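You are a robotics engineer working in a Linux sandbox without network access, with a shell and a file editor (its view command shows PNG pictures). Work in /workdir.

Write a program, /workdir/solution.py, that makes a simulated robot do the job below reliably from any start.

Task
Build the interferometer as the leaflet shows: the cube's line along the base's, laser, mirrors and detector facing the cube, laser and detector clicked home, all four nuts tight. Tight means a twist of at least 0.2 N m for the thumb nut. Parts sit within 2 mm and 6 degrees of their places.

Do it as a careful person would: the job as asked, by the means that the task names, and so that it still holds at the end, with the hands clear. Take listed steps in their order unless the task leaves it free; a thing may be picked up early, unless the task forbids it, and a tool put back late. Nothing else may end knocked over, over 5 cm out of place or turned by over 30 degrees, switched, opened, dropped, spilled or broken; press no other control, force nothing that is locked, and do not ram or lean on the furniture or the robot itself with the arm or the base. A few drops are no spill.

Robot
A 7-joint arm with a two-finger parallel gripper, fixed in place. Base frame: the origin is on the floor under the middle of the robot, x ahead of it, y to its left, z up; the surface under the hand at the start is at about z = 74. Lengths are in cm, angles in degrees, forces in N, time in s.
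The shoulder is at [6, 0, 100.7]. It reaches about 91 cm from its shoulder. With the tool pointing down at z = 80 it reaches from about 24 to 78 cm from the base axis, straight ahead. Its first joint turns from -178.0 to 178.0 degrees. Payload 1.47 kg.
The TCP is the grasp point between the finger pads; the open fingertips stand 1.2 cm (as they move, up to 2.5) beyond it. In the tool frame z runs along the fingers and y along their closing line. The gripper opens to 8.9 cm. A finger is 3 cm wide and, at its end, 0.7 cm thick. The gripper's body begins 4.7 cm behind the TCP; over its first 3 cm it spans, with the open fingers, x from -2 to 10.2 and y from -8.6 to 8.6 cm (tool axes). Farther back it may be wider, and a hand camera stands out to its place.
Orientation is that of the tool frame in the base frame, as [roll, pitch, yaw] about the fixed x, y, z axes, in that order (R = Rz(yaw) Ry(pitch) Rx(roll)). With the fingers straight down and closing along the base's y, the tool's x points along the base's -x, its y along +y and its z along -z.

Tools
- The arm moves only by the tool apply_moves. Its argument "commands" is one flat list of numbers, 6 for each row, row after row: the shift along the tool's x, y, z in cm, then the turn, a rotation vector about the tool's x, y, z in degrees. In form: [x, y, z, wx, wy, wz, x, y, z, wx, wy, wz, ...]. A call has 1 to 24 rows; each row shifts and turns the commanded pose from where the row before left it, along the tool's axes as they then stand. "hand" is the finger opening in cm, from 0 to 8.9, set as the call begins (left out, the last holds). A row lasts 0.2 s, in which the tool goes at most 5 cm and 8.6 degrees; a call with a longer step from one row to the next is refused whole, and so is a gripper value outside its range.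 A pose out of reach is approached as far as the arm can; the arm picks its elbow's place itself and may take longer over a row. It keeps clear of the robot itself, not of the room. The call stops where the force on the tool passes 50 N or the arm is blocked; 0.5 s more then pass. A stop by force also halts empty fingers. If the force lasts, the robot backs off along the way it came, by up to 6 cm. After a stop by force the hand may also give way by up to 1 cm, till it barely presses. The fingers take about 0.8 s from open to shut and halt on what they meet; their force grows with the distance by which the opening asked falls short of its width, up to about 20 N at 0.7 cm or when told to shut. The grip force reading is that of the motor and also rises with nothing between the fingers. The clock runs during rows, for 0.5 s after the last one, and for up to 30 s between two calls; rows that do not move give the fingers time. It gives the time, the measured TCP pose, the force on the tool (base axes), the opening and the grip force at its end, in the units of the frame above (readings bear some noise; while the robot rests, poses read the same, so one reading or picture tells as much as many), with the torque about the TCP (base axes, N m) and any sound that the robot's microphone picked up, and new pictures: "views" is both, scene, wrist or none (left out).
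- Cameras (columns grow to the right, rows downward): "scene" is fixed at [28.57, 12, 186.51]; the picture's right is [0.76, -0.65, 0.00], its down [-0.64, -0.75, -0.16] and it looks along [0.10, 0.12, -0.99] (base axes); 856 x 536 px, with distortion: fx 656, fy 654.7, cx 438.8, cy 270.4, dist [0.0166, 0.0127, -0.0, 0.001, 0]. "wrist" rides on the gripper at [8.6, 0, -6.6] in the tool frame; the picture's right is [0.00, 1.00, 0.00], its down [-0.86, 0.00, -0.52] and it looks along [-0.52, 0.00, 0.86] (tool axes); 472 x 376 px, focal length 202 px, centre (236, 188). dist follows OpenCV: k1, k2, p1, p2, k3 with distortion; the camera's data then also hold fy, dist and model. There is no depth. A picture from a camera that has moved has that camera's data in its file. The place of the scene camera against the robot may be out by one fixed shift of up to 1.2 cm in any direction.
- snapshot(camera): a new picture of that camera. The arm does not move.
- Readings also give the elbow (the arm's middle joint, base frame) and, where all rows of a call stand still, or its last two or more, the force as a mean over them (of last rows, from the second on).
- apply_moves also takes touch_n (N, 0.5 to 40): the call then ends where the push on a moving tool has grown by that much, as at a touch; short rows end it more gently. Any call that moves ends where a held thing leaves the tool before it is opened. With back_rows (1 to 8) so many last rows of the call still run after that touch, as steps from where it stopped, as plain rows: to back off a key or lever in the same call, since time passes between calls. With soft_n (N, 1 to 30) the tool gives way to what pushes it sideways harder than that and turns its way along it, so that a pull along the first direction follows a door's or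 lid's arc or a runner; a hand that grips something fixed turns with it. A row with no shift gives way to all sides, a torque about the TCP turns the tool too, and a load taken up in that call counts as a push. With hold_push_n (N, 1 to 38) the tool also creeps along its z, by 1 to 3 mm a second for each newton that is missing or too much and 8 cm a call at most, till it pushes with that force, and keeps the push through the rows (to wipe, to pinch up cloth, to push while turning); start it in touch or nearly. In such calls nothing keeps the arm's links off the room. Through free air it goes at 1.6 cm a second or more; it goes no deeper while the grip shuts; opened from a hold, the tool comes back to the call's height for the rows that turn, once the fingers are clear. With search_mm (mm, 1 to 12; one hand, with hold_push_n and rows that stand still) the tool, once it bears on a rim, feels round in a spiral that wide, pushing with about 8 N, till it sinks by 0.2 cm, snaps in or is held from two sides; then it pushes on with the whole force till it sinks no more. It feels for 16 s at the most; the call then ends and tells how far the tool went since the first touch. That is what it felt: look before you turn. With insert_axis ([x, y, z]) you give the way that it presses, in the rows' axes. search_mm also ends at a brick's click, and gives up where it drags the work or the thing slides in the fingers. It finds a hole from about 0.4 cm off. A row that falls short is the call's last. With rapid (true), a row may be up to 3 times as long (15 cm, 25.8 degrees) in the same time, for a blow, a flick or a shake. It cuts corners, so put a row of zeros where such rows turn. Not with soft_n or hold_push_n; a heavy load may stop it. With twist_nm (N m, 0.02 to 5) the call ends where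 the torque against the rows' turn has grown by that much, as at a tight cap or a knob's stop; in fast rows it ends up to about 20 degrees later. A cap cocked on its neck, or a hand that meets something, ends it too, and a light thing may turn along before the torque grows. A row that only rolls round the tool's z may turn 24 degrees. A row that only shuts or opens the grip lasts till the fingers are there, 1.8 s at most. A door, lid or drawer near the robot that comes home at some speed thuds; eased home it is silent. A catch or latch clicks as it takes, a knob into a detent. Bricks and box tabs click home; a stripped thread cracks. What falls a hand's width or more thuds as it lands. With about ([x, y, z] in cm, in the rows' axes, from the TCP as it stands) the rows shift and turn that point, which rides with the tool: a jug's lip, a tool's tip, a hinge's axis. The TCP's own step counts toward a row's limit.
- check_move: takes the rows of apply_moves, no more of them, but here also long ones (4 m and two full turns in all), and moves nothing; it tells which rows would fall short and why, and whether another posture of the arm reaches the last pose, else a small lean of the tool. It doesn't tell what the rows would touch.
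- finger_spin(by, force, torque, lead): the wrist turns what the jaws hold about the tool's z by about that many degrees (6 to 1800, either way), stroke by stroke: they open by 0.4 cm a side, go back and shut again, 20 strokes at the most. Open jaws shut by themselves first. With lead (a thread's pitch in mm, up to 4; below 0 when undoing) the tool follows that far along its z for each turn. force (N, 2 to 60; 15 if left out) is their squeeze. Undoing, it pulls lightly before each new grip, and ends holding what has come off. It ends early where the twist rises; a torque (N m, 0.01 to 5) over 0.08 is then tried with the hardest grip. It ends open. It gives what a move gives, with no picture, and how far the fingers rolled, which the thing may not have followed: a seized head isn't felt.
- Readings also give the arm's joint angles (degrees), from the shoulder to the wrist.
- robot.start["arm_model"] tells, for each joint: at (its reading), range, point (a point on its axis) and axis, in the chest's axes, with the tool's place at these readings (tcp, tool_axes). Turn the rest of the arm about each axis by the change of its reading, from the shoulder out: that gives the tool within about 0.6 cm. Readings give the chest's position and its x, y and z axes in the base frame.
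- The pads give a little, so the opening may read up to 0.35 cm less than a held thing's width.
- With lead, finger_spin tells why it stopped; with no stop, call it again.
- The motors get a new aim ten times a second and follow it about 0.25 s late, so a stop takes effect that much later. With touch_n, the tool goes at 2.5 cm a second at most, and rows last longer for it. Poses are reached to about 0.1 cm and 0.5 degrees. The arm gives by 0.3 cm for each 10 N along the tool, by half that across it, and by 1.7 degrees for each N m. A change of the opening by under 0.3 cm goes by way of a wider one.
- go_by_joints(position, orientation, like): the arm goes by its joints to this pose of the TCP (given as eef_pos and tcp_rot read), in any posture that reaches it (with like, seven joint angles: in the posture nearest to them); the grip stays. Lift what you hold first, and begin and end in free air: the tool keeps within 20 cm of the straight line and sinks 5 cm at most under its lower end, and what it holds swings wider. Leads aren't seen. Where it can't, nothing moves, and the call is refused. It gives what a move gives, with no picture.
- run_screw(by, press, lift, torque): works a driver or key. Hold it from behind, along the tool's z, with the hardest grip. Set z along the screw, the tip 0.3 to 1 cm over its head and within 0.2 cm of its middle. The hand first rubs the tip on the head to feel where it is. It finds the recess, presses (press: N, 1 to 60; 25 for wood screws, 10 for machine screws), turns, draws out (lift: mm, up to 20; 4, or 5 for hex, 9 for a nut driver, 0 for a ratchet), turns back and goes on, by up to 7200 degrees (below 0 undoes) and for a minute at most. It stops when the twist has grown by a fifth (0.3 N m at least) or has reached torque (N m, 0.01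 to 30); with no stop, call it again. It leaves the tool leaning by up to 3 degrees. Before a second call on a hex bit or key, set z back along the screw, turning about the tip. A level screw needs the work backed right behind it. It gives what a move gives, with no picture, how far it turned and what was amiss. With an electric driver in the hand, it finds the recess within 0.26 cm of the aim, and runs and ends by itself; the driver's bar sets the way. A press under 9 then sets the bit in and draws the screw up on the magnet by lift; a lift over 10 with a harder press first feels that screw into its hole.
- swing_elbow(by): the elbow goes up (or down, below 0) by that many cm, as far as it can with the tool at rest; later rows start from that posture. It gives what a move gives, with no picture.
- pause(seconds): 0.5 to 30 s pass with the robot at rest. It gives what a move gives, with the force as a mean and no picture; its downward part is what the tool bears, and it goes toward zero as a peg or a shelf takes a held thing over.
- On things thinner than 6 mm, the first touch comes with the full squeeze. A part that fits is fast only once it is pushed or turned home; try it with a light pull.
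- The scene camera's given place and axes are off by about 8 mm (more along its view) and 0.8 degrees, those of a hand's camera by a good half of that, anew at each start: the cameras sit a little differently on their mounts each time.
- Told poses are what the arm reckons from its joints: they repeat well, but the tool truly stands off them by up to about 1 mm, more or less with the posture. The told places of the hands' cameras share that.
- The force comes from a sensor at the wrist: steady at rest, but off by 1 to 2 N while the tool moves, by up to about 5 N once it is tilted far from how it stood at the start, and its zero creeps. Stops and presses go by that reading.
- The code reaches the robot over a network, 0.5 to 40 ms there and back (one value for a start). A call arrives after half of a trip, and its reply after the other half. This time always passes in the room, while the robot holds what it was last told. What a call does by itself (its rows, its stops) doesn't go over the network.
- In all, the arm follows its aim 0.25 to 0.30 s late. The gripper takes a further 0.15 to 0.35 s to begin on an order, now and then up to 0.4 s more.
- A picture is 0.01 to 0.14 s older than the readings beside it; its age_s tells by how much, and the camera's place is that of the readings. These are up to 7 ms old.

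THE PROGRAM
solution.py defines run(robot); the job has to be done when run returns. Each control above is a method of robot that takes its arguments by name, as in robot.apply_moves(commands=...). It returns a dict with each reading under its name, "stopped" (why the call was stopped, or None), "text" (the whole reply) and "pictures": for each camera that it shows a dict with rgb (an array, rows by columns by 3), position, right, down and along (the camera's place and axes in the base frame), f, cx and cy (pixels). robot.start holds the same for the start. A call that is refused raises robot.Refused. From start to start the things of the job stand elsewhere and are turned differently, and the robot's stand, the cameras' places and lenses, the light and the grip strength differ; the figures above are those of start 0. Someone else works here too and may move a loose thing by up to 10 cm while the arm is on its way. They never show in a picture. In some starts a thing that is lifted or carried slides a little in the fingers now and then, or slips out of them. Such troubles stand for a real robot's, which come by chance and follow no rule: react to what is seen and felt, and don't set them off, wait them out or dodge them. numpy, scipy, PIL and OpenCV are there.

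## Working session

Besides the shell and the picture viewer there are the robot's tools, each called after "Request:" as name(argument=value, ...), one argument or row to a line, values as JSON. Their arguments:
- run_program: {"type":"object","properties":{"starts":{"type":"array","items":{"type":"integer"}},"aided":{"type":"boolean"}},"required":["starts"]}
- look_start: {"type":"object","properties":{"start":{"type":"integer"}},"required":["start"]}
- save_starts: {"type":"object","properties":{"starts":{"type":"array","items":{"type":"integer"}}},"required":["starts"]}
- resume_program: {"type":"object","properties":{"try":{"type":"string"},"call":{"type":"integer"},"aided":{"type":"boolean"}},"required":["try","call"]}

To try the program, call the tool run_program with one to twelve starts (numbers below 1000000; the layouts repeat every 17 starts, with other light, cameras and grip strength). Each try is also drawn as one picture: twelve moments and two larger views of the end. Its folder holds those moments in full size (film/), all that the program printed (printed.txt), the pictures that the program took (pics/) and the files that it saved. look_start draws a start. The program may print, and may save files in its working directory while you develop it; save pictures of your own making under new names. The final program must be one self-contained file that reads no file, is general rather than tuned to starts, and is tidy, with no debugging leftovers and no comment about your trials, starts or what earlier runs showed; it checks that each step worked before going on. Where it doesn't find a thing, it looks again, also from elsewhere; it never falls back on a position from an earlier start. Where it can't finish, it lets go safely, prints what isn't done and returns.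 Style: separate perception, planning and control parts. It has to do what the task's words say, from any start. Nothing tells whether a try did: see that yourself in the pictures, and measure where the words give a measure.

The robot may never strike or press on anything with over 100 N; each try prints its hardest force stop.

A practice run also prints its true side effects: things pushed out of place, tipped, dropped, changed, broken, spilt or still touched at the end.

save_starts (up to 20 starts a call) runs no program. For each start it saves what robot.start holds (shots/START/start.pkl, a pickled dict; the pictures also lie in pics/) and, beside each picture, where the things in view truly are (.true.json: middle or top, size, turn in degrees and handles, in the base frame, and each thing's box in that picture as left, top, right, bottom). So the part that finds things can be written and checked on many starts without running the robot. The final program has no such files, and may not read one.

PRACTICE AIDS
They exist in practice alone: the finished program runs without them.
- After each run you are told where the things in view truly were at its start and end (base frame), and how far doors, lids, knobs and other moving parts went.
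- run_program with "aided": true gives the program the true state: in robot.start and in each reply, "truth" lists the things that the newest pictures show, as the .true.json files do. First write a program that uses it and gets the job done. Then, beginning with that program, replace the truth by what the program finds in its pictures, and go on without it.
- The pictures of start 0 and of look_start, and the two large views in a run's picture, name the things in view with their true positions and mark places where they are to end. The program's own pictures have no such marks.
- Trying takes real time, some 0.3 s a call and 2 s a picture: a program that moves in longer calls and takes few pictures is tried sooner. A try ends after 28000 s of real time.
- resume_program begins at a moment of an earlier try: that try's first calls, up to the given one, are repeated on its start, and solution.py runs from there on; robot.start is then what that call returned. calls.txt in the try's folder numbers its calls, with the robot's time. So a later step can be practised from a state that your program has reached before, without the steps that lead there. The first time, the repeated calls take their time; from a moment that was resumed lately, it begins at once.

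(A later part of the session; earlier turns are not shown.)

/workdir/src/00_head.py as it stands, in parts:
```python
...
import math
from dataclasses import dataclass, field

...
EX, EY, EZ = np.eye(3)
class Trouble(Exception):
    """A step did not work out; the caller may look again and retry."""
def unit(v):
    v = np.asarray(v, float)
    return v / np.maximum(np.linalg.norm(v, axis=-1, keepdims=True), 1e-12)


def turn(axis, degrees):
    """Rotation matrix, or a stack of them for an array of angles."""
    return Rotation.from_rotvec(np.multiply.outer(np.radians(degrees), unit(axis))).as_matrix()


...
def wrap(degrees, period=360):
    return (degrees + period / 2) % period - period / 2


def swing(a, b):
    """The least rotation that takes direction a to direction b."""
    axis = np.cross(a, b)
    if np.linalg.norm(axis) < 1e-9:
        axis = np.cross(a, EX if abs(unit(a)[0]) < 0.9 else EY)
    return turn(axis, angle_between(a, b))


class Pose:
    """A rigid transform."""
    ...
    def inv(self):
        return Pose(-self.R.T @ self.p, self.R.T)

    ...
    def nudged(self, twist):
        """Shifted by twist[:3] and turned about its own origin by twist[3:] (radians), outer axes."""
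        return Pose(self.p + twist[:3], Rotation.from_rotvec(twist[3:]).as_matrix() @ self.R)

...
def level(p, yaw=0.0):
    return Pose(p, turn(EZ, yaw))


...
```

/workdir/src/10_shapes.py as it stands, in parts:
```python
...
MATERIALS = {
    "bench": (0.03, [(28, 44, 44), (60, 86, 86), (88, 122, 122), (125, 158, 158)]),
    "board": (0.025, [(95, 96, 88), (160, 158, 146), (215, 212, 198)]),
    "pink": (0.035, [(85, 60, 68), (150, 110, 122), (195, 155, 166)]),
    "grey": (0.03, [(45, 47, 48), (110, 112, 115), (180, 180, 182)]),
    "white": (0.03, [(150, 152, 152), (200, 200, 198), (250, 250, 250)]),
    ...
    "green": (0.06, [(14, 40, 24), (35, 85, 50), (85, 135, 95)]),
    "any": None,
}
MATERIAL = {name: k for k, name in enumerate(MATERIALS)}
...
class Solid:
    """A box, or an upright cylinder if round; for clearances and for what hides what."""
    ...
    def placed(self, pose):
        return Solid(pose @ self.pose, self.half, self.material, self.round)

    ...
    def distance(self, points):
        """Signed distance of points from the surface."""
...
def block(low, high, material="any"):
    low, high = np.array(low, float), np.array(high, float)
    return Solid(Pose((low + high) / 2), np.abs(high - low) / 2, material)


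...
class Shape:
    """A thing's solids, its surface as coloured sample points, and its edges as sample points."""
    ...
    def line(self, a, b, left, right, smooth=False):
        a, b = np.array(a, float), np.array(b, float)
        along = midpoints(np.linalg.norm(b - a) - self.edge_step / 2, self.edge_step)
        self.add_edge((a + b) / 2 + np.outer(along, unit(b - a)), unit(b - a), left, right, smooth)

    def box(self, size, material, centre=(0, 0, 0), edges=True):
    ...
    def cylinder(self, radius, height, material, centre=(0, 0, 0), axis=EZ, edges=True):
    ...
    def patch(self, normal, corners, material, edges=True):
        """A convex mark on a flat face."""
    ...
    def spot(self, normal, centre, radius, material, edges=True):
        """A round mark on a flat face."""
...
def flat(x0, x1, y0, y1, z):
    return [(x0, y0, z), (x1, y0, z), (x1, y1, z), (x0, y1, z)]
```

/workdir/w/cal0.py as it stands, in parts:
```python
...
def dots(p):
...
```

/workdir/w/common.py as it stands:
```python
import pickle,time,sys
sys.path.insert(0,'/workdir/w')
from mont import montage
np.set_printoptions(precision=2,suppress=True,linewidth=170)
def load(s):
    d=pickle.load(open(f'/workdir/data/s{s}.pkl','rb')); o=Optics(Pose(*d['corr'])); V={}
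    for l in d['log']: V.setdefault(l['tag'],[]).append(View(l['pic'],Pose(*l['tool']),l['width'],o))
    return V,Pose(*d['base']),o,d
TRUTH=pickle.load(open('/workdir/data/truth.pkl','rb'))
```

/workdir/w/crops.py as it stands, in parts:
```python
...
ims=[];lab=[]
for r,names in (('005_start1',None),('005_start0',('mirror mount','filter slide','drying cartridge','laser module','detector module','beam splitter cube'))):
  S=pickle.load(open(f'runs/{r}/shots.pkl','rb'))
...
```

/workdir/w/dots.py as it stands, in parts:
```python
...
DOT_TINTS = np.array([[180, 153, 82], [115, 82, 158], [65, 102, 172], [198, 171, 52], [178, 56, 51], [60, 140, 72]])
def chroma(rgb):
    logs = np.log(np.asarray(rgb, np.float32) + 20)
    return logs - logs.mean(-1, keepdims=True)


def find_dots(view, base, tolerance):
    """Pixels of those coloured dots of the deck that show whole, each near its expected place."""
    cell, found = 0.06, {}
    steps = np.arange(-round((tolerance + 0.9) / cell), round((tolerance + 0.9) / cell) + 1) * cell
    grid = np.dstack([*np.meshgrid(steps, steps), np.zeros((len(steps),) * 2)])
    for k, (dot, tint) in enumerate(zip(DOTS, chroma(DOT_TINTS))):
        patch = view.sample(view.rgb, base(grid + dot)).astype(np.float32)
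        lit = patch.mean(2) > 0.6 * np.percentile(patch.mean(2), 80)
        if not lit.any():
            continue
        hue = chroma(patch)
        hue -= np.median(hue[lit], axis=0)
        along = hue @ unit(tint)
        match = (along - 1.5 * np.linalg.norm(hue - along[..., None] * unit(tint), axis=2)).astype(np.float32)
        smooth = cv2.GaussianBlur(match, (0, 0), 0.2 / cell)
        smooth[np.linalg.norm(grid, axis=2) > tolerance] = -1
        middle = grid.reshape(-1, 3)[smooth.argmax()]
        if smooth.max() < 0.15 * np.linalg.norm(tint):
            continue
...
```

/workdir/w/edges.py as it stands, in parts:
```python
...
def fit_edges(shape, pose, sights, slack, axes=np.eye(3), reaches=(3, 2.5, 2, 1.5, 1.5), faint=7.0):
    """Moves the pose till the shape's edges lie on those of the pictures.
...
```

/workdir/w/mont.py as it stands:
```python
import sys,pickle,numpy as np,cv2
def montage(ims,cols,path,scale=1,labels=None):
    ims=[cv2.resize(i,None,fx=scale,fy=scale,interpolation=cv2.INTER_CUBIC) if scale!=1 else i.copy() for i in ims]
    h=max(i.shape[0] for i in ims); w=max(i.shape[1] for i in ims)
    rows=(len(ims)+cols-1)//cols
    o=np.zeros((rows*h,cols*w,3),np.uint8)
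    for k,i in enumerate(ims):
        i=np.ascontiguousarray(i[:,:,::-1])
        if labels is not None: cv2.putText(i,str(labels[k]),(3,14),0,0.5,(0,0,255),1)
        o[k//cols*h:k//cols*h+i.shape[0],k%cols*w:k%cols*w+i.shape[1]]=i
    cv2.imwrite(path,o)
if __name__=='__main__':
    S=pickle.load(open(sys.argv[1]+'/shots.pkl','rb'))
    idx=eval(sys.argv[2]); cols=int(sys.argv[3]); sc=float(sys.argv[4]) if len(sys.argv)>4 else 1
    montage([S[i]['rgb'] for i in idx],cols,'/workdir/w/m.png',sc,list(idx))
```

View /workdir/w/m.png

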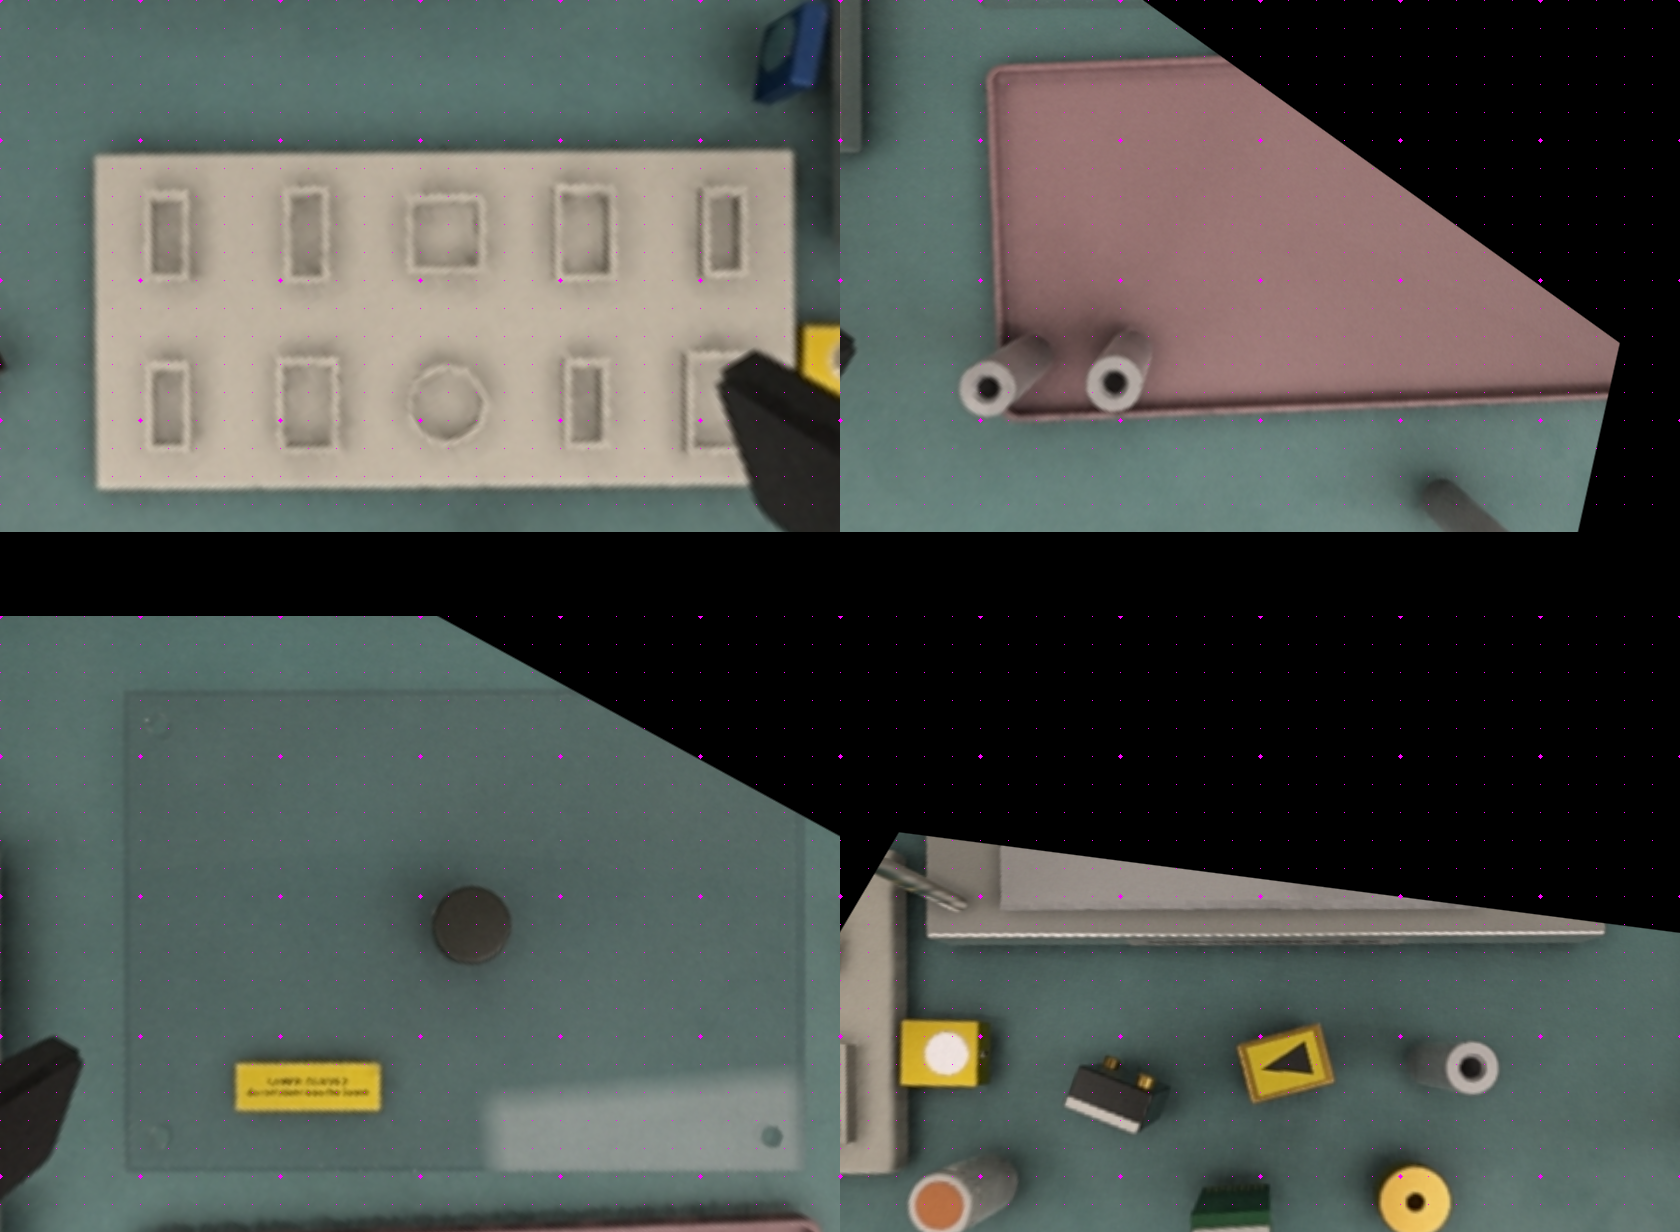

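```bash
cd /workdir; cat > src/12_kit.py <<'E'


@dataclass(eq=False)
class Kind:
    """One sort of thing: its shape, the sides that it can have uppermost, and its symmetries."""
    shape: Shape
    ups: tuple = (EZ,)
    period: float = 360         # it looks the same after this turn about its own z; 0 if round
    reversible: bool = False    # it looks the same upside down
    tells: tuple = ()           # the materials that give it away

    @property
    def name(self):
        return self.shape.name

    @property
    def half(self):
        return self.shape.half

    @property
    def radius(self):
        return float(np.linalg.norm(self.half[:2])) if self.period else float(self.half[0])

    def rest_height(self, R):
        """Height of the origin over the surface that the thing lies on with axes R."""
        depths = []
        for solid in self.shape.solids:
            up = (R @ solid.pose.R)[2]
            across = math.hypot(up[0], up[1]) * solid.half[0] if solid.round else np.abs(up[:2]) @ solid.half[:2]
            depths.append(across + abs(up[2]) * solid.half[2] - R[2] @ solid.pose.p)
        return max(depths)


def slide(name, colour, window, pane="any"):
    shape = Shape(name).box((0.8, 2.4, 2.8), colour).spot(EZ, (0, 0, 1.4), 0.14, "black", edges=False)
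    for side in (EX, -EX):
        shape.spot(side, 0.4 * side + 0.25 * EZ, window, "pane")
        if pane != "any":
            shape.spot(side, 0.4 * side + 0.25 * EZ, window - 0.17, pane, edges=False)
    return Kind(shape, (EZ, -EZ, EX, EY), 180, tells=(colour,))


def cube():
    shape = Shape("cube").box((2, 2, 2.2), "pane").patch(EZ, flat(-1, 1, -1, 1, 1.1), "white", edges=False)
    shape.patch(EZ, turn(EZ, 45).dot(np.transpose(flat(-1.25, 1.25, -0.09, 0.09, 1.1))).T, "black", edges=False)
    return Kind(shape, (EZ, EX, -EX, EY, -EY), 180, tells=("white",))


def mirror():
    shape = Shape("mirror").box((1.4, 2.6, 2.8), "black").patch(EZ, flat(0.3, 0.7, -1.3, 1.3, 1.4), "white")
    shape.spot(EX, (0.7, 0, 0.25), 1.0, "pane")
    for y, z in ((0.75, 0.85), (-0.75, -0.35)):
        shape.cylinder(0.28, 0.4, "brass", (-0.9, y, z), EX, edges=False)
        shape.spot(-EX, (-0.7, y, z), 0.3, "any", edges=False)
    return Kind(shape, (EZ, -EZ, EX, -EX, EY, -EY), tells=("black",))


def detector():
    shape = Shape("detector").box((0.8, 2.6, 2.8), "green").patch(EZ, flat(0.08, 0.4, -1.3, 1.3, 1.4), "white")
    shape.box((0.2, 1.0, 1.0), "black", (0.5, 0, 0.25), edges=False).spot(EX, (0.6, 0, 0.25), 0.35, "any", edges=False)
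    shape.spot(EX, (0.4, 0, 0.25), 0.6, "any", edges=False)
    for side in (EX, -EX):
        pins = [0.4 * side + (0, y, z) for y, z in ((-1.1, -1.4), (1.1, -1.4), (1.1, -0.8), (-1.1, -0.8))]
        shape.patch(side, pins, "pins", edges=False)
    return Kind(shape, (EZ, -EZ, EX, -EX, EY, -EY), tells=("green",))


def laser():
    shape = Shape("laser").box((2.8, 2, 2.6), "brass").patch(EZ, flat(-1.2, 1.2, -0.82, 0.82, 1.3), "yellow", edges=False)
    shape.patch(EZ, [(-0.8, -0.55, 1.3), (0.95, 0, 1.3), (-0.8, 0.55, 1.3)], "black")
    shape.spot(EX, (1.4, 0, 0.35), 0.48, "black").spot(EX, (1.4, 0, 0.35), 0.27, "red", edges=False)
    return Kind(shape, (EZ, -EZ, EX, -EX, EY, -EY), tells=("brass",))


def cartridge():
    shape = Shape("cartridge").cylinder(1.1, 2.6, "white").spot(EZ, (0, 0, 1.3), 0.85, "orange")
    return Kind(shape, (EZ, -EZ, EX), 0, tells=("white", "orange"))


def tube(name, radius, height, bore, material):
    shape = Shape(name).cylinder(radius, height, material)
    for side in (EZ, -EZ):
        shape.spot(side, side * height / 2, bore, "black")
    return Kind(shape, (EZ, EX), 0, True, (material,))


def wall():
    shape = Shape("wall", 0.6, 0.6)
    for side in (-1, 1):
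        shape.box((19.2, 0.4, 3.6), "black", (0, side * 7.7, 0), edges=False)
        shape.box((0.4, 15.0, 3.6), "black", (side * 9.4, 0, 0), edges=False)
    for (x, y), sense in (((9.6, 7.9), 1), ((9.2, 7.5), -1)):
        corners = np.array(flat(-x, x, -y, y, 0))
        for a, b in zip(corners, np.roll(corners, -1, axis=0)):
            out = sense * unit(a + b)
            shape.line(a + 1.8 * EZ, b + 1.8 * EZ, EZ, out, smooth=True)
            shape.line(a - 1.8 * EZ, b - 1.8 * EZ, out, out)
    return Kind(shape, period=180)


def lid():
    shape = Shape("lid", 0.3, 0.4).box((24, 17, 0.3), "any", edges=False)
    corners = np.array(flat(-12, 12, -8.5, 8.5, 0.15))
    for a, b in zip(corners, np.roll(corners, -1, axis=0)):
        shape.line(a, b, EZ, EZ)
    shape.patch(EZ, flat(-8.1, -2.9, -6.45, -4.75, 0.15), "yellow")
    shape.cylinder(KNOB_RADIUS, KNOB_HEIGHT, "black", (0, 0, 0.15 + KNOB_HEIGHT / 2))
    return Kind(shape, tells=("black",))


def board():
    shape = Shape("board", 0.8, 0.8).box((24.8, 12, 0.8), "board")
    shape.solids += [block((x - 1.4, y - 1.8, 0.4), (x + 1.4, y + 1.8, 0.8), "board")
                     for x in np.arange(-2, 3) * 4.96 for y in (-3, 3)]
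    return Kind(shape, period=180)


def tray():
    shape = Shape("tray", 0.8, 0.8).box((22.6, 12.6, 0.4), "pink", edges=False)
    corners = np.array(flat(-11.3, 11.3, -6.3, 6.3, 0.8))
    for a, b in zip(corners, np.roll(corners, -1, axis=0)):
        shape.line(a, b, EZ, unit((a + b) * (1, 1, 0)), smooth=True)
        shape.solids.append(block(a, (b - 0.4 * np.sign(a + b)) * (1, 1, 0), "pink"))
    return Kind(shape, period=180)


def leaflet():
    shape = Shape("leaflet", 1.2, 1.0).box((43, 30.5, 0.3), "paper")
    return Kind(shape, (turn(EX, -58.6)[:, 2],))


def base():
    shape = Shape("base", 0.5).box((24, 17, 1.2), "steel", (0, 0, -1.2), edges=False)
    shape.box((18.2, 14.8, 0.6), "steel", (0, 0, -0.3), edges=False)
    for kind, seat in SOCKETS:
        shape.solids.append(Solid(level(seat.p * (1, 1, 0) + RIM / 2 * EZ, seat.yaw),
                                  np.r_[kind.half[:2] + 0.35, RIM / 2], "steel", not kind.period))
    for stud in STUDS:
        shape.cylinder(0.3, STUD_TOP - PLATE_TOP, "any", stud + (STUD_TOP + PLATE_TOP) / 2 * EZ)
    return Kind(shape)


# The base's frame lies in the middle of its deck, with x from the laser to the cube.
DECK_HEIGHT, PLATE_TOP, STUD_TOP, RIM = 1.8, -0.6, 4.8, 0.5
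KNOB_RADIUS, KNOB_HEIGHT = 1.2, 2.4
STUDS = np.array(flat(-10.9, 10.9, -7.4, 7.4, 0))
DOTS = np.array([(-7.042, -2.18, 0), (-3.912, -2.18, 0), (-1.369, -2.18, 0),
                 (5.03, 3.016, 0), (5.03, -3.211, 0), (5.03, -5.838, 0)])
DOT_COLOURS = [(180, 153, 82), (115, 82, 158), (65, 102, 172), (198, 171, 52), (178, 56, 51), (60, 140, 72)]

CUBE, MIRROR, DETECTOR, LASER, CARTRIDGE = cube(), mirror(), detector(), laser(), cartridge()
LENS, APERTURE = slide("lens", "blue", 0.93), slide("aperture", "purple", 0.3)
FILTER, WAVE_PLATE = slide("filter", "red", 0.97, "ruby"), slide("wave plate", "yellow", 0.8)
SLEEVE, NUT = tube("sleeve", 0.8, 3.6, 0.36, "grey"), tube("nut", 1.25, 1.4, 0.3, "brass")
WALL, LID, BOARD, TRAY, LEAFLET = wall(), lid(), board(), tray(), leaflet()

# The leaflet's steps in their order; a part's x is the way that it faces.
SOCKETS = [(kind, level((x, y, kind.half[2]), yaw)) for kind, x, y, yaw in (
    (CUBE, 2.6, 0, 0), (MIRROR, 7.4, 0, 180), (MIRROR, 2.6, 5.8, -90), (DETECTOR, 2.6, -6, 90), (LASER, -7.2, 0, 0),
    (LENS, -1.4, 0, 0), (APERTURE, -4, 0, 0), (CARTRIDGE, -5.5, 4.7, 0), (FILTER, 2.6, -3.3, 90),
    (WAVE_PLATE, 2.6, 3.1, 90))]
STEPS = (SOCKETS + [(SLEEVE, level(stud + (PLATE_TOP + 1.8) * EZ)) for stud in STUDS]
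         + [(WALL, level((0, 0, PLATE_TOP + 1.8))), (LID, level((0, 0, PLATE_TOP + 3.75)))]
         + [(NUT, level(stud + (PLATE_TOP + 4.6) * EZ)) for stud in STUDS[[0, 2, 1, 3]]])
BASE = base()


def finger_reach(width):
    """How far the fingertips stand beyond the TCP; they swing on links as they close."""
    return math.sqrt(5.5 ** 2 - (width / 2 - 0.9) ** 2) - 3.0


def hand_solids(width):
    """The gripper in the tool's frame; the first two solids are the finger pads."""
    tip, y = finger_reach(width), width / 2
    fingers = [((1.5, y, tip - 3.9), (-1.5, y + 0.7, tip)), ((0.9, y, tip - 4.2), (-0.9, y + 1.3, tip - 1.25)),
               ((1.6, y, tip - 5.5), (-1.6, y + 1.9, tip - 3.9)), ((1.6, y - 0.5, -8), (-1.6, y + 4.2, tip - 5.2))]
    return ([block(np.multiply(a, (1, side, 1)), np.multiply(b, (1, side, 1))) for a, b in fingers for side in (1, -1)]
            + [block((-2, -5, -8), (2, 5, -4.6)), block((-4.5, -5.5, -25), (4.5, 5.5, -8))])


CAMERA_POD = block((4.5, -2.2, -13), (10.8, 2.2, -4.6))
E
python3 - <<'E'
import re
s=open('/workdir/src/10_shapes.py').read()
s=s.replace('''    "any": None,''','''    "steel": (0.03, [(30, 32, 33), (110, 112, 112), (180, 180, 180), (250, 250, 250)]),
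    "paper": (0.035, [(70, 70, 68), (150, 148, 140), (215, 212, 200)]),
    "pane": (0.07, [(40, 70, 72), (85, 120, 122), (140, 145, 145), (240, 240, 240)]),
    "ruby": (0.12, [(25, 12, 12), (70, 20, 20), (230, 90, 80)]),
    "pins": (0.12, [(25, 45, 28), (65, 90, 50), (140, 135, 70)]),
    "any": None,''')
open('/workdir/src/10_shapes.py','w').write(s)
E
cat > src/20_view.py <<'E'


# ======================================================================================
# Perception
# ======================================================================================

def log_colour(rgb):
    """Brightness and hue (three numbers that sum to zero) on a log scale."""
    logs = np.log(np.asarray(rgb, np.float32) + 20)
    brightness = logs.mean(-1, keepdims=True)
    return brightness[..., 0], logs - brightness


def likelihood_table(levels=64):
    """Log-likelihood of every colour (axes red, green, blue, flattened) under each material."""
    scale = (np.arange(levels) + 0.5) * 256 / levels
    brightness, hue = log_colour(np.stack(np.meshgrid(scale, scale, scale, indexing="ij"), -1).reshape(-1, 3))
    grain = 1.8 / np.exp(brightness)
    table = np.zeros((len(MATERIALS), levels ** 3), np.float32)
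    for k, entry in enumerate(MATERIALS.values()):
        if entry:
            ramp, tints = log_colour(entry[1])
            spread = np.hypot(entry[0], grain)
            expected = np.stack([np.interp(brightness, ramp, tint) for tint in tints.T], -1)
            beyond = brightness - np.clip(brightness, ramp[0], ramp[-1])
            fit = (-2 * np.log(spread / 0.35) - np.log((ramp[-1] - ramp[0] + 0.3) / 2.2)
                   - 3.5 * np.log1p(((hue - expected) ** 2).sum(1) / spread ** 2 / 5) - 0.5 * (beyond / 0.13) ** 2)
            table[k] = np.logaddexp(fit, -3.0)
    return table


LIKELIHOOD = likelihood_table()


@dataclass
class Optics:
    """What the robot learns about its wrist camera: its true seat and its colour cast."""
    correction: Pose = field(default_factory=Pose)
    balance: np.ndarray = field(default_factory=lambda: np.ones(3))


class View:
    """One picture of the wrist camera, with the tool's pose and opening at that moment."""

    def __init__(self, picture, tool, width, optics):
        self.rgb = np.ascontiguousarray(picture["rgb"])
        axes = np.array([picture["right"], picture["down"], picture["along"]], float).T
        self.told = Pose(picture["position"], Rotation.from_matrix(axes).as_matrix())
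        self.f, self.centre = picture["f"], np.array([picture["cx"], picture["cy"]], float)
        self.tool, self.width, self.optics = tool, width, optics
        self.size = self.rgb.shape[1::-1]

    @property
    def camera(self):
        return self.told @ self.optics.correction

    @cached_property
    def tone(self):
        """The picture without its colour cast, exposed so that the bench top has a set brightness."""
        rgb = self.rgb * self.optics.balance.astype(np.float32)
        red, green, blue = rgb[::4, ::4].reshape(-1, 3).T + 1
        bench = (green > 1.2 * red) & (green < 1.6 * red) & (np.abs(blue / green - 1) < 0.08) & (green > 45)
        return rgb * float(np.clip(115 / np.median(green[bench]), 0.75, 1.35) if bench.mean() > 0.05 else 1)

    @cached_property
    def codes(self):
        """Each pixel's column in the likelihood table."""
        levels = np.clip(self.tone / 4, 0, 63).astype(np.int32)
        return (levels[..., 0] * 64 + levels[..., 1]) * 64 + levels[..., 2]

    def project(self, points, camera=None):
        local = (camera or self.camera).local(points)
        return self.centre + self.f * local[..., :2] / np.maximum(local[..., 2:], 0.5)

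    def rays(self):
        """Every pixel's ray, of unit depth."""
        u, v = np.meshgrid(*[(np.arange(n) - c) / self.f for n, c in zip(self.size, self.centre)])
        return np.dstack([u, v, np.ones_like(u)]) @ self.camera.R.T

    def sample(self, image, points, outside=0):
        uv = self.project(points).astype(np.float32)
        return cv2.remap(image, uv[..., 0], uv[..., 1], cv2.INTER_LINEAR, borderValue=outside)

    def cast(self, solids):
        """Depth and material, pixel by pixel, of the nearest of the solids."""
        camera, rays = self.camera, self.rays()
        depth, material = np.full(rays.shape[:2], np.inf), np.full(rays.shape[:2], MATERIAL["any"])
        for solid in solids:
            corners = solid.corners
            if camera.local(corners)[:, 2].max() < 0.5:
                continue
            pixels = self.project(corners)
            (u0, v0), (u1, v1) = np.clip([pixels.min(0), pixels.max(0) + 2], 0, self.size).astype(int)
            if u1 > u0 and v1 > v0:
                entry, window = solid.entry(camera.p, rays[v0:v1, u0:u1]), np.s_[v0:v1, u0:u1]
                material[window][entry < depth[window]] = MATERIAL[solid.material]
                depth[window] = np.minimum(depth[window], entry)
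        return depth, material

    @cached_property
    def hand_depth(self):
        depth = self.cast([solid.placed(self.tool) for solid in hand_solids(self.width)[:-1]])[0]
        return cv2.erode(np.minimum(depth, 999).astype(np.float32), np.ones((3, 3)))


@dataclass(eq=False)
class Thing:
    kind: Kind
    pose: Pose
    built_in: bool = False

    @property
    def solids(self):
        return [solid.placed(self.pose) for solid in self.kind.shape.solids]


class World:
    """What is known of the bench and the things on it."""

    def __init__(self, base_pose):
        self.base = Thing(BASE, base_pose)
        self.things = [self.base]
        self.table = base_pose.p[2] - DECK_HEIGHT
        self.outline = base_pose(flat(-75, 75, -35, 55, 0))[:, :2]

    def loose(self, kind):
        return [thing for thing in self.things if thing.kind is kind and not thing.built_in]

    def inset(self, points):
        """How far points lie inside the bench top's outline."""
        sides = unit(np.roll(self.outline, -1, axis=0) - self.outline)
        inward = sides[:, ::-1] * (-1, 1)
        return (np.asarray(points)[..., :2] @ inward.T - (self.outline * inward).sum(1)).min(-1)

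    def support(self, points, without=None):
        """Height of what a small thing at these points would rest on."""
        points = np.asarray(points, float)
        height = np.full(points.shape[:-1], self.table)
        for thing in self.things:
            if thing.kind in (BOARD, TRAY, LID, BASE) and thing is not without:
                for solid in thing.solids[:2 if thing.kind is BASE else 1]:
                    over = np.all(np.abs(solid.pose.local(points)[..., :2]) < solid.half[:2], axis=-1)
                    height = np.where(over, np.maximum(height, solid.pose.p[2] + solid.half[2]), height)
        return height

    def move_base(self, pose):
        change = pose @ self.base.pose.inv()
        for thing in self.things:
            if thing.built_in or thing is self.base:
                thing.pose = change @ thing.pose


class Sight:
    """A view set against what the world already explains: per material and pixel, how much better
    that material fits than the expected background does, from -1 to 1 (in hundredths)."""

    def __init__(self, view, world, without=()):
        self.view, self.camera = view, view.camera
        depth, material = view.cast([s for thing in world.things if thing not in without for s in thing.solids])
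        rays = view.rays()[::2, ::2]
        ground = self.camera.p + rays * ((world.table - self.camera.p[2]) / np.minimum(rays[..., 2:], -1e-3))
        bench = cv2.resize((world.inset(ground) > 0.2).astype(np.uint8), view.size) > 0
        material[bench & np.isinf(depth)] = MATERIAL["bench"]
        self.depth = np.minimum(depth, view.hand_depth).astype(np.float32)
        background = np.full(depth.shape, -9, np.float32)
        for k in np.unique(material):
            near = cv2.dilate((material == k).astype(np.uint8), np.ones((5, 5))) > 0
            background[near] = np.maximum(background[near], LIKELIHOOD[k][view.codes[near]])
        self.evidence = (np.clip((LIKELIHOOD[:, view.codes] - background) / 3.5, -1, 1) * 100).astype(np.int8)
        self.evidence[MATERIAL["any"]] = 0
        self.evidence[:, view.hand_depth < 99] = 0
        self.depth[[0, -1]] = self.depth[:, [0, -1]] = 0

    def worth(self, point):
        """How much this sight shows of a small thing at the point; 0 if it is hidden."""
        u, v = np.round(self.view.project(point)).astype(int)
        depth = self.camera.local(point)[2]
        if not (8 <= u < self.view.size[0] - 8 and 8 <= v < self.view.size[1] - 8 and depth > 3):
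            return 0.0
        return float(np.mean(self.depth[v - 8:v + 9:4, u - 8:u + 9:4] > depth - 1.5)) / np.sum((point - self.camera.p) ** 2)
E
sed -i 's/^from dataclasses import dataclass, field/from dataclasses import dataclass, field\nfrom functools import cached_property/' src/00_head.py
cat > src/22_fit.py <<'E'


def colour_scores(shape, places, turns, sights, count=None):
    """For a batch of poses: the pixels that speak for the shape less those against it, and all its pixels."""
    chosen = np.flatnonzero(shape.materials != MATERIAL["any"])
    share = 1.0
    if count and count < len(chosen):
        share = len(chosen) / count
        chosen = np.random.default_rng(0).choice(chosen, count, replace=False)
    points, normals = shape.points[chosen].astype(np.float32), shape.normals[chosen].astype(np.float32)
    offsets, areas = (points * normals).sum(1), (shape.areas[chosen] * share).astype(np.float32)
    scores, seen = np.zeros(len(places)), np.zeros(len(places))
    for sight, start in itertools.product(sights, range(0, len(places), 400)):
        view, part = sight.view, slice(start, start + 400)
        (width, height), (cx, cy) = view.size, view.centre.astype(np.float32) + 0.5
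        R = (sight.camera.R.T @ turns[part]).astype(np.float32)
        p = sight.camera.local(places[part]).astype(np.float32)
        x, y, z = [R[:, k] @ points.T + p[:, k:k + 1] for k in range(3)]
        scale = np.float32(view.f) / np.maximum(z, 1)
        pixel = (np.clip(y * scale + cy, 0, height - 1).astype(np.int32) * width
                 + np.clip(x * scale + cx, 0, width - 1).astype(np.int32))
        facing = np.maximum(-np.einsum("nij,ni->nj", R, p) @ normals.T - offsets, 0)
        weight = facing * areas * scale * scale * scale * (sight.depth.ravel()[pixel] > np.maximum(z - 0.6, 1))
        scores[part] += (weight * sight.evidence.ravel()[pixel + shape.materials[chosen] * (width * height)]).sum(1) / view.f
        seen[part] += weight.sum(1) / view.f
    return scores / 100, seen


def climb(shape, pose, sights, spread, rounds=8, count=500, axes=np.eye(3)):
    """Improves the pose's colour score by trying ever smaller random changes (three shifts, three turns)."""
    random, spread = np.random.default_rng(1), np.r_[spread[:3], np.radians(spread[3:])]
    for _ in range(rounds):
        twists = random.normal(size=(24, 6)) * spread @ np.kron(np.eye(2), axes).T
        twists = np.vstack([twists, -twists, np.zeros(6)])
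        turns = Rotation.from_rotvec(twists[:, 3:]).as_matrix() @ pose.R
        scores = colour_scores(shape, pose.p + twists[:, :3], turns, sights, count)[0]
        best = np.argsort(-scores)[:6]
        weights = np.array([6, 4, 3, 2, 1, 1]) * (scores[best] >= scores[-1])
        pose, spread = pose.nudged(weights @ twists[best] / weights.sum()), spread * 0.8
    return pose


@dataclass
class Match:
    """A pose found for a kind of thing, its colour score, and that score per pixel."""
    kind: Kind
    pose: Pose
    score: float
    quality: float
    edges: float = 0.0


def rate(kind, pose, sights):
    scores, seen = colour_scores(kind.shape, pose.p[None], pose.R[None], sights)
    return Match(kind, pose, scores[0], scores[0] / (seen[0] + 10))


def resting_turns(kind, step):
    """The ways in which a kind can lie on a level surface, in steps of yaw."""
    turns = []
    for up in kind.ups:
        span = (kind.period or step) if abs(up[2]) > 0.99 else 360
        turns += list(turn(EZ, np.arange(0, span, step)) @ swing(up, EZ))
    return np.array(turns)


def grid_around(point, radius, step):
    steps = np.arange(-round(radius / step), round(radius / step) + 1) * step
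    return np.array([(point[0] + x, point[1] + y, 0) for x in steps for y in steps if math.hypot(x, y) <= radius + 1e-6])


def search(kind, spots, sights, cell, yaw_step, keep, count):
    """The best resting poses of a kind over the spots (points of the surface that it lies on)."""
    turns = resting_turns(kind, yaw_step)
    places = (spots[None] + np.array([kind.rest_height(R) for R in turns])[:, None, None] * EZ).reshape(-1, 3)
    turns = np.repeat(turns, len(spots), axis=0)
    scores, matches = colour_scores(kind.shape, places, turns, sights, count)[0], []
    while len(matches) < keep and np.isfinite(scores).any():
        best = scores.argmax()
        pose = climb(kind.shape, Pose(places[best], turns[best]), sights, np.array([cell, cell, 0, 0, 0, yaw_step]) * 0.6)
        matches.append(rate(kind, pose, sights))
        if kind.period:
            alike = np.einsum("nij,ij->n", turns, turns[best]) > 1 + 2 * math.cos(math.radians(2.5 * yaw_step))
        else:
            alike = turns[:, :, 2] @ turns[best][:, 2] > math.cos(math.radians(2.5 * yaw_step))
        scores[alike & (np.linalg.norm(places - places[best], axis=1) < 4 * cell)] = -np.inf
    return sorted(matches, key=lambda match: -match.score)


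def best_sights(sights, point, count):
    ranked = sorted(((sight.worth(point), k) for k, sight in enumerate(sights)), reverse=True)
    return [sights[k] for worth, k in ranked[:count] if worth > 0]


def search_near(kind, point, sights, world, radius=1.2, keep=3):
    spots = grid_around(point, radius, 0.4)
    spots[:, 2] = world.table if kind is LID else world.support(spots)
    return search(kind, spots, sights, 0.4, 6 if kind is LID else 15, keep, 150)


def bench_grid(world, cell):
    """Points of the bench top, as a grid along the base's axes."""
    corners = world.base.pose.local(np.c_[world.outline, np.zeros(len(world.outline))])
    x, y = np.meshgrid(*[np.arange(corners[:, k].min(), corners[:, k].max(), cell) for k in (0, 1)])
    return world.base.pose(np.dstack([x, y, np.full(x.shape, -DECK_HEIGHT)]))


def blobs(material, sights, world, least=0.12):
    """Places where unexplained pixels of a material gather, the strongest first."""
    grid = bench_grid(world, 0.4)
    grid[..., 2] = world.support(grid)
    best = np.zeros(grid.shape[:2], np.float32)
    for height in (0.8, 2.2):
        total, weight = np.zeros_like(best), np.zeros_like(best)
        for sight in sights:
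            points = grid + height * EZ
            free = sight.view.sample(sight.depth, points) > sight.camera.local(points)[..., 2] - 1
            near = free / (np.sum((points - sight.camera.p) ** 2, axis=2) / 900) ** 2
            total += near * sight.view.sample(np.maximum(sight.evidence[MATERIAL[material]], 0).astype(np.float32), points)
            weight += near
        best = np.maximum(best, cv2.GaussianBlur(total / (weight + 0.1) / 100, (0, 0), 1.3))
    peaks = (best >= cv2.dilate(best, np.ones((7, 7)))) & (best > least) & (world.inset(grid) > 0)
    return grid[peaks][np.argsort(-best[peaks])]
E
cat w/edges.py >> src/22_fit.py
python3 - <<'E'
s=open('/workdir/w/dots.py').read()
s=s[s.index('def find_dots'):].replace('chroma(DOT_TINTS)','log_colour(DOT_COLOURS)[1]').replace('hue = chroma(patch)','hue = log_colour(patch)[1]').replace('view.sample(view.rgb, base(grid + dot)).astype(np.float32)','view.sample(view.rgb, base(grid + dot)).astype(np.float32)')
open('/workdir/src/24_base.py','w').write('''

def spot_base(view, table):
    """How well the pattern of sockets shows in the view (up to 1), and the base's pose there."""
    def detail(image):
        image = image.astype(np.float32)
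        return cv2.GaussianBlur(image, (0, 0), 0.8) - cv2.GaussianBlur(image, (0, 0), 3)

    def square(cells):
        steps = np.arange(-cells, cells + 1) * 0.25
        return np.dstack([*np.meshgrid(steps, steps), np.zeros((len(steps),) * 2)])

    grid = square(200) + (*view.camera.p[:2], table + DECK_HEIGHT)
    grey = np.log(view.rgb.mean(2).astype(np.float32) + 25)
    top = np.clip(detail(view.sample(grey, grid + 0.3 * EZ, float(grey.mean()))), -0.25, 0.25)
    best = -1, None
    for yaw in range(0, 360, 4):
        points = square(40) @ turn(EZ, yaw)
        off_rim = np.min([np.abs(Solid(level(seat.p, seat.yaw), np.r_[kind.half[:2], 99], round=not kind.period)
                                 .distance(points) - 0.2) for kind, seat in SOCKETS], axis=0)
        likeness = cv2.matchTemplate(top, detail(np.clip(off_rim / 0.3, 0, 1)), cv2.TM_CCOEFF_NORMED)
        _, peak, _, (i, j) = cv2.minMaxLoc(likeness)
        if peak > best[0]:
            best = peak, level(grid[j + 40, i + 40], yaw)
    return best


'''+s+'''

def white_balance(views, base_pose):
    """Gains that make the bare corner of the deck grey."""
    points = base_pose(np.array([[(x, y, 0) for x in np.arange(-7, 0, 0.5)] for y in np.arange(-6.5, -3.2, 0.5)]))
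    colours = np.array([np.median(view.sample(view.rgb, points).reshape(-1, 3), axis=0) for view in views])
    colours = colours[(colours.min(1) > 90) & (colours.max(1) < 245)]
    return np.median(colours.mean(1, keepdims=True) / colours, axis=0) if len(colours) else np.ones(3)
''')
E
cat > src/26_survey.py <<'E'


def bench_outline(views, world):
    """The convex outline of the bench top, as far as the views show it."""
    grid = bench_grid(world, 0.3)
    votes, seen = np.zeros((2,) + grid.shape[:2], np.float32)
    for view in views:
        free = (view.hand_depth > 99).astype(np.float32)
        near = (np.sum((grid - view.camera.p) ** 2, axis=2) / 900) ** -2
        votes += near * view.sample(free * (LIKELIHOOD[MATERIAL["bench"]][view.codes] > 1), grid)
        seen += near * view.sample(free, grid)
    top = cv2.morphologyEx((votes > 0.5 * seen + 0.02).astype(np.uint8), cv2.MORPH_OPEN, np.ones((5, 5)))
    _, labels, stats, _ = cv2.connectedComponentsWithStats(top)
    large = (stats[labels, cv2.CC_STAT_AREA] > 1000) & (top > 0)
    if not large.any():
        raise Trouble("the bench top was not seen")
    return cv2.approxPolyDP(cv2.convexHull(grid[large][:, :2].astype(np.float32)), 0.25, True)[:, 0].astype(float)


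def with_depth(sights):
    return [(sight.view, sight.depth) for sight in sights]


def find_large(kind, sights, world):
    """The best match for a large thing anywhere on the bench."""
    cell = 3.5 if kind is LEAFLET else 2.0
    spots = bench_grid(world, cell).reshape(-1, 3)
    spots = spots[(world.inset(spots) > (-10 if kind is LEAFLET else 4)) & (world.support(spots) <= world.table)]
    pose = search(kind, spots, sights, cell, 15, 5, 40)[0].pose
    pose = climb(kind.shape, pose, sights, np.array([0.4, 0.4, 0, 0, 0, 2]))
    pose, edges = fit_edges(kind.shape, pose, with_depth(sights), np.array([0.5, 0.5, 0.01, 0.01, 0.01, 2]))
    match = rate(kind, pose, sights)
    match.edges = edges
    return match


def find_small(wanted, sights, world):
    """Finds as many of each kind as wanted says; a place goes to the kind that explains it best."""
    matches = []
    peaks = {material: blobs(material, sights, world) for material in {m for kind in wanted for m in kind.tells}}
    for kind in wanted:
        for point in [p for material in kind.tells for p in peaks[material][:10]]:
            near = best_sights(sights, point + EZ, 3)
            if near:
                match = search_near(kind, point, near, world, keep=2)[0]
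                match.score /= sum(sight.worth(point + EZ) for sight in near) * near[0].view.f ** 2
                matches.append(match)
    found = []
    for match in sorted(matches, key=lambda match: -match.score):
        if (match.quality > 0.25 and sum(other.kind is match.kind for other in found) < wanted[match.kind]
                and all(np.linalg.norm((match.pose.p - other.pose.p)[:2]) > 1.5 for other in found)):
            found.append(match)
    return found
E
cat > w/mk.sh <<'E'
#!/bin/bash
cd /workdir; cat src/*.py w/common.py $1 > w/t_$$.py; shift; python3 w/t_$$.py "$@"; rm w/t_$$.py
E
chmod +x w/mk.sh
cat > w/t_big.py <<'E'
for s in map(int,sys.argv[1:]):
    V,b,o,d=load(s); t=time.time(); o.balance=white_balance(V['base'],b); W=World(b); views=V['survey']+V['base'][:1]
    W.outline=bench_outline(views,W); out=[]
    for kind in (LEAFLET,BOARD,TRAY,WALL):
        S=[Sight(v,W) for v in views]; m=find_large(kind,S,W); W.things.append(Thing(kind,m.pose))
        out.append(f'{kind.name} {b.local(m.pose.p)[:2].round(1)} {wrap(m.pose.yaw-b.yaw,kind.period):.0f} q{m.quality:.2f} e{m.edges:.2f}')
    tw=[x for x in TRUTH[s] if x['name']=='housing wall'][0]
    print(s,' | '.join(out),(m.pose.p-tw['centre'])[:2],round(wrap(m.pose.yaw-tw['yaw'],180),1),round(time.time()-t))
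    pickle.dump((W.outline,[(x.kind.name,x.pose.p,x.pose.R) for x in W.things[1:]]),open(f'data/big{s}.pkl','wb'))
E
w/mk.sh w/t_big.py 0 5 12
```

```text
0 leaflet [ 32.2 -13. ] -139 q0.22 e0.06 | board [-28.9 -11.4] -0 q0.93 e0.48 | tray [-0.8 24.3] 4 q0.58 e0.27 | wall [-25.8   7.7] -5 q0.72 e0.41 [ 0.13 -0.01] 0.1 7
5 leaflet [ 16.5 -14.6] -123 q0.06 e0.07 | board [-26.1 -11.4] 1 q0.99 e0.36 | tray [11.1 26.1] 4 q0.49 e0.22 | wall [-31.7  10.5] -5 q0.71 e0.38 [0.12 0.15] -0.9 7
12 leaflet [ 16.2 -12.2] -135 q0.02 e0.05 | board [-29.  -11.6] 0 q0.95 e0.71 | tray [-17.   26.7] -10 q0.54 e0.32 | wall [-27.5   5.9] 0 q0.71 e0.54 [ 0.05 -0.04] 0.0 7
```

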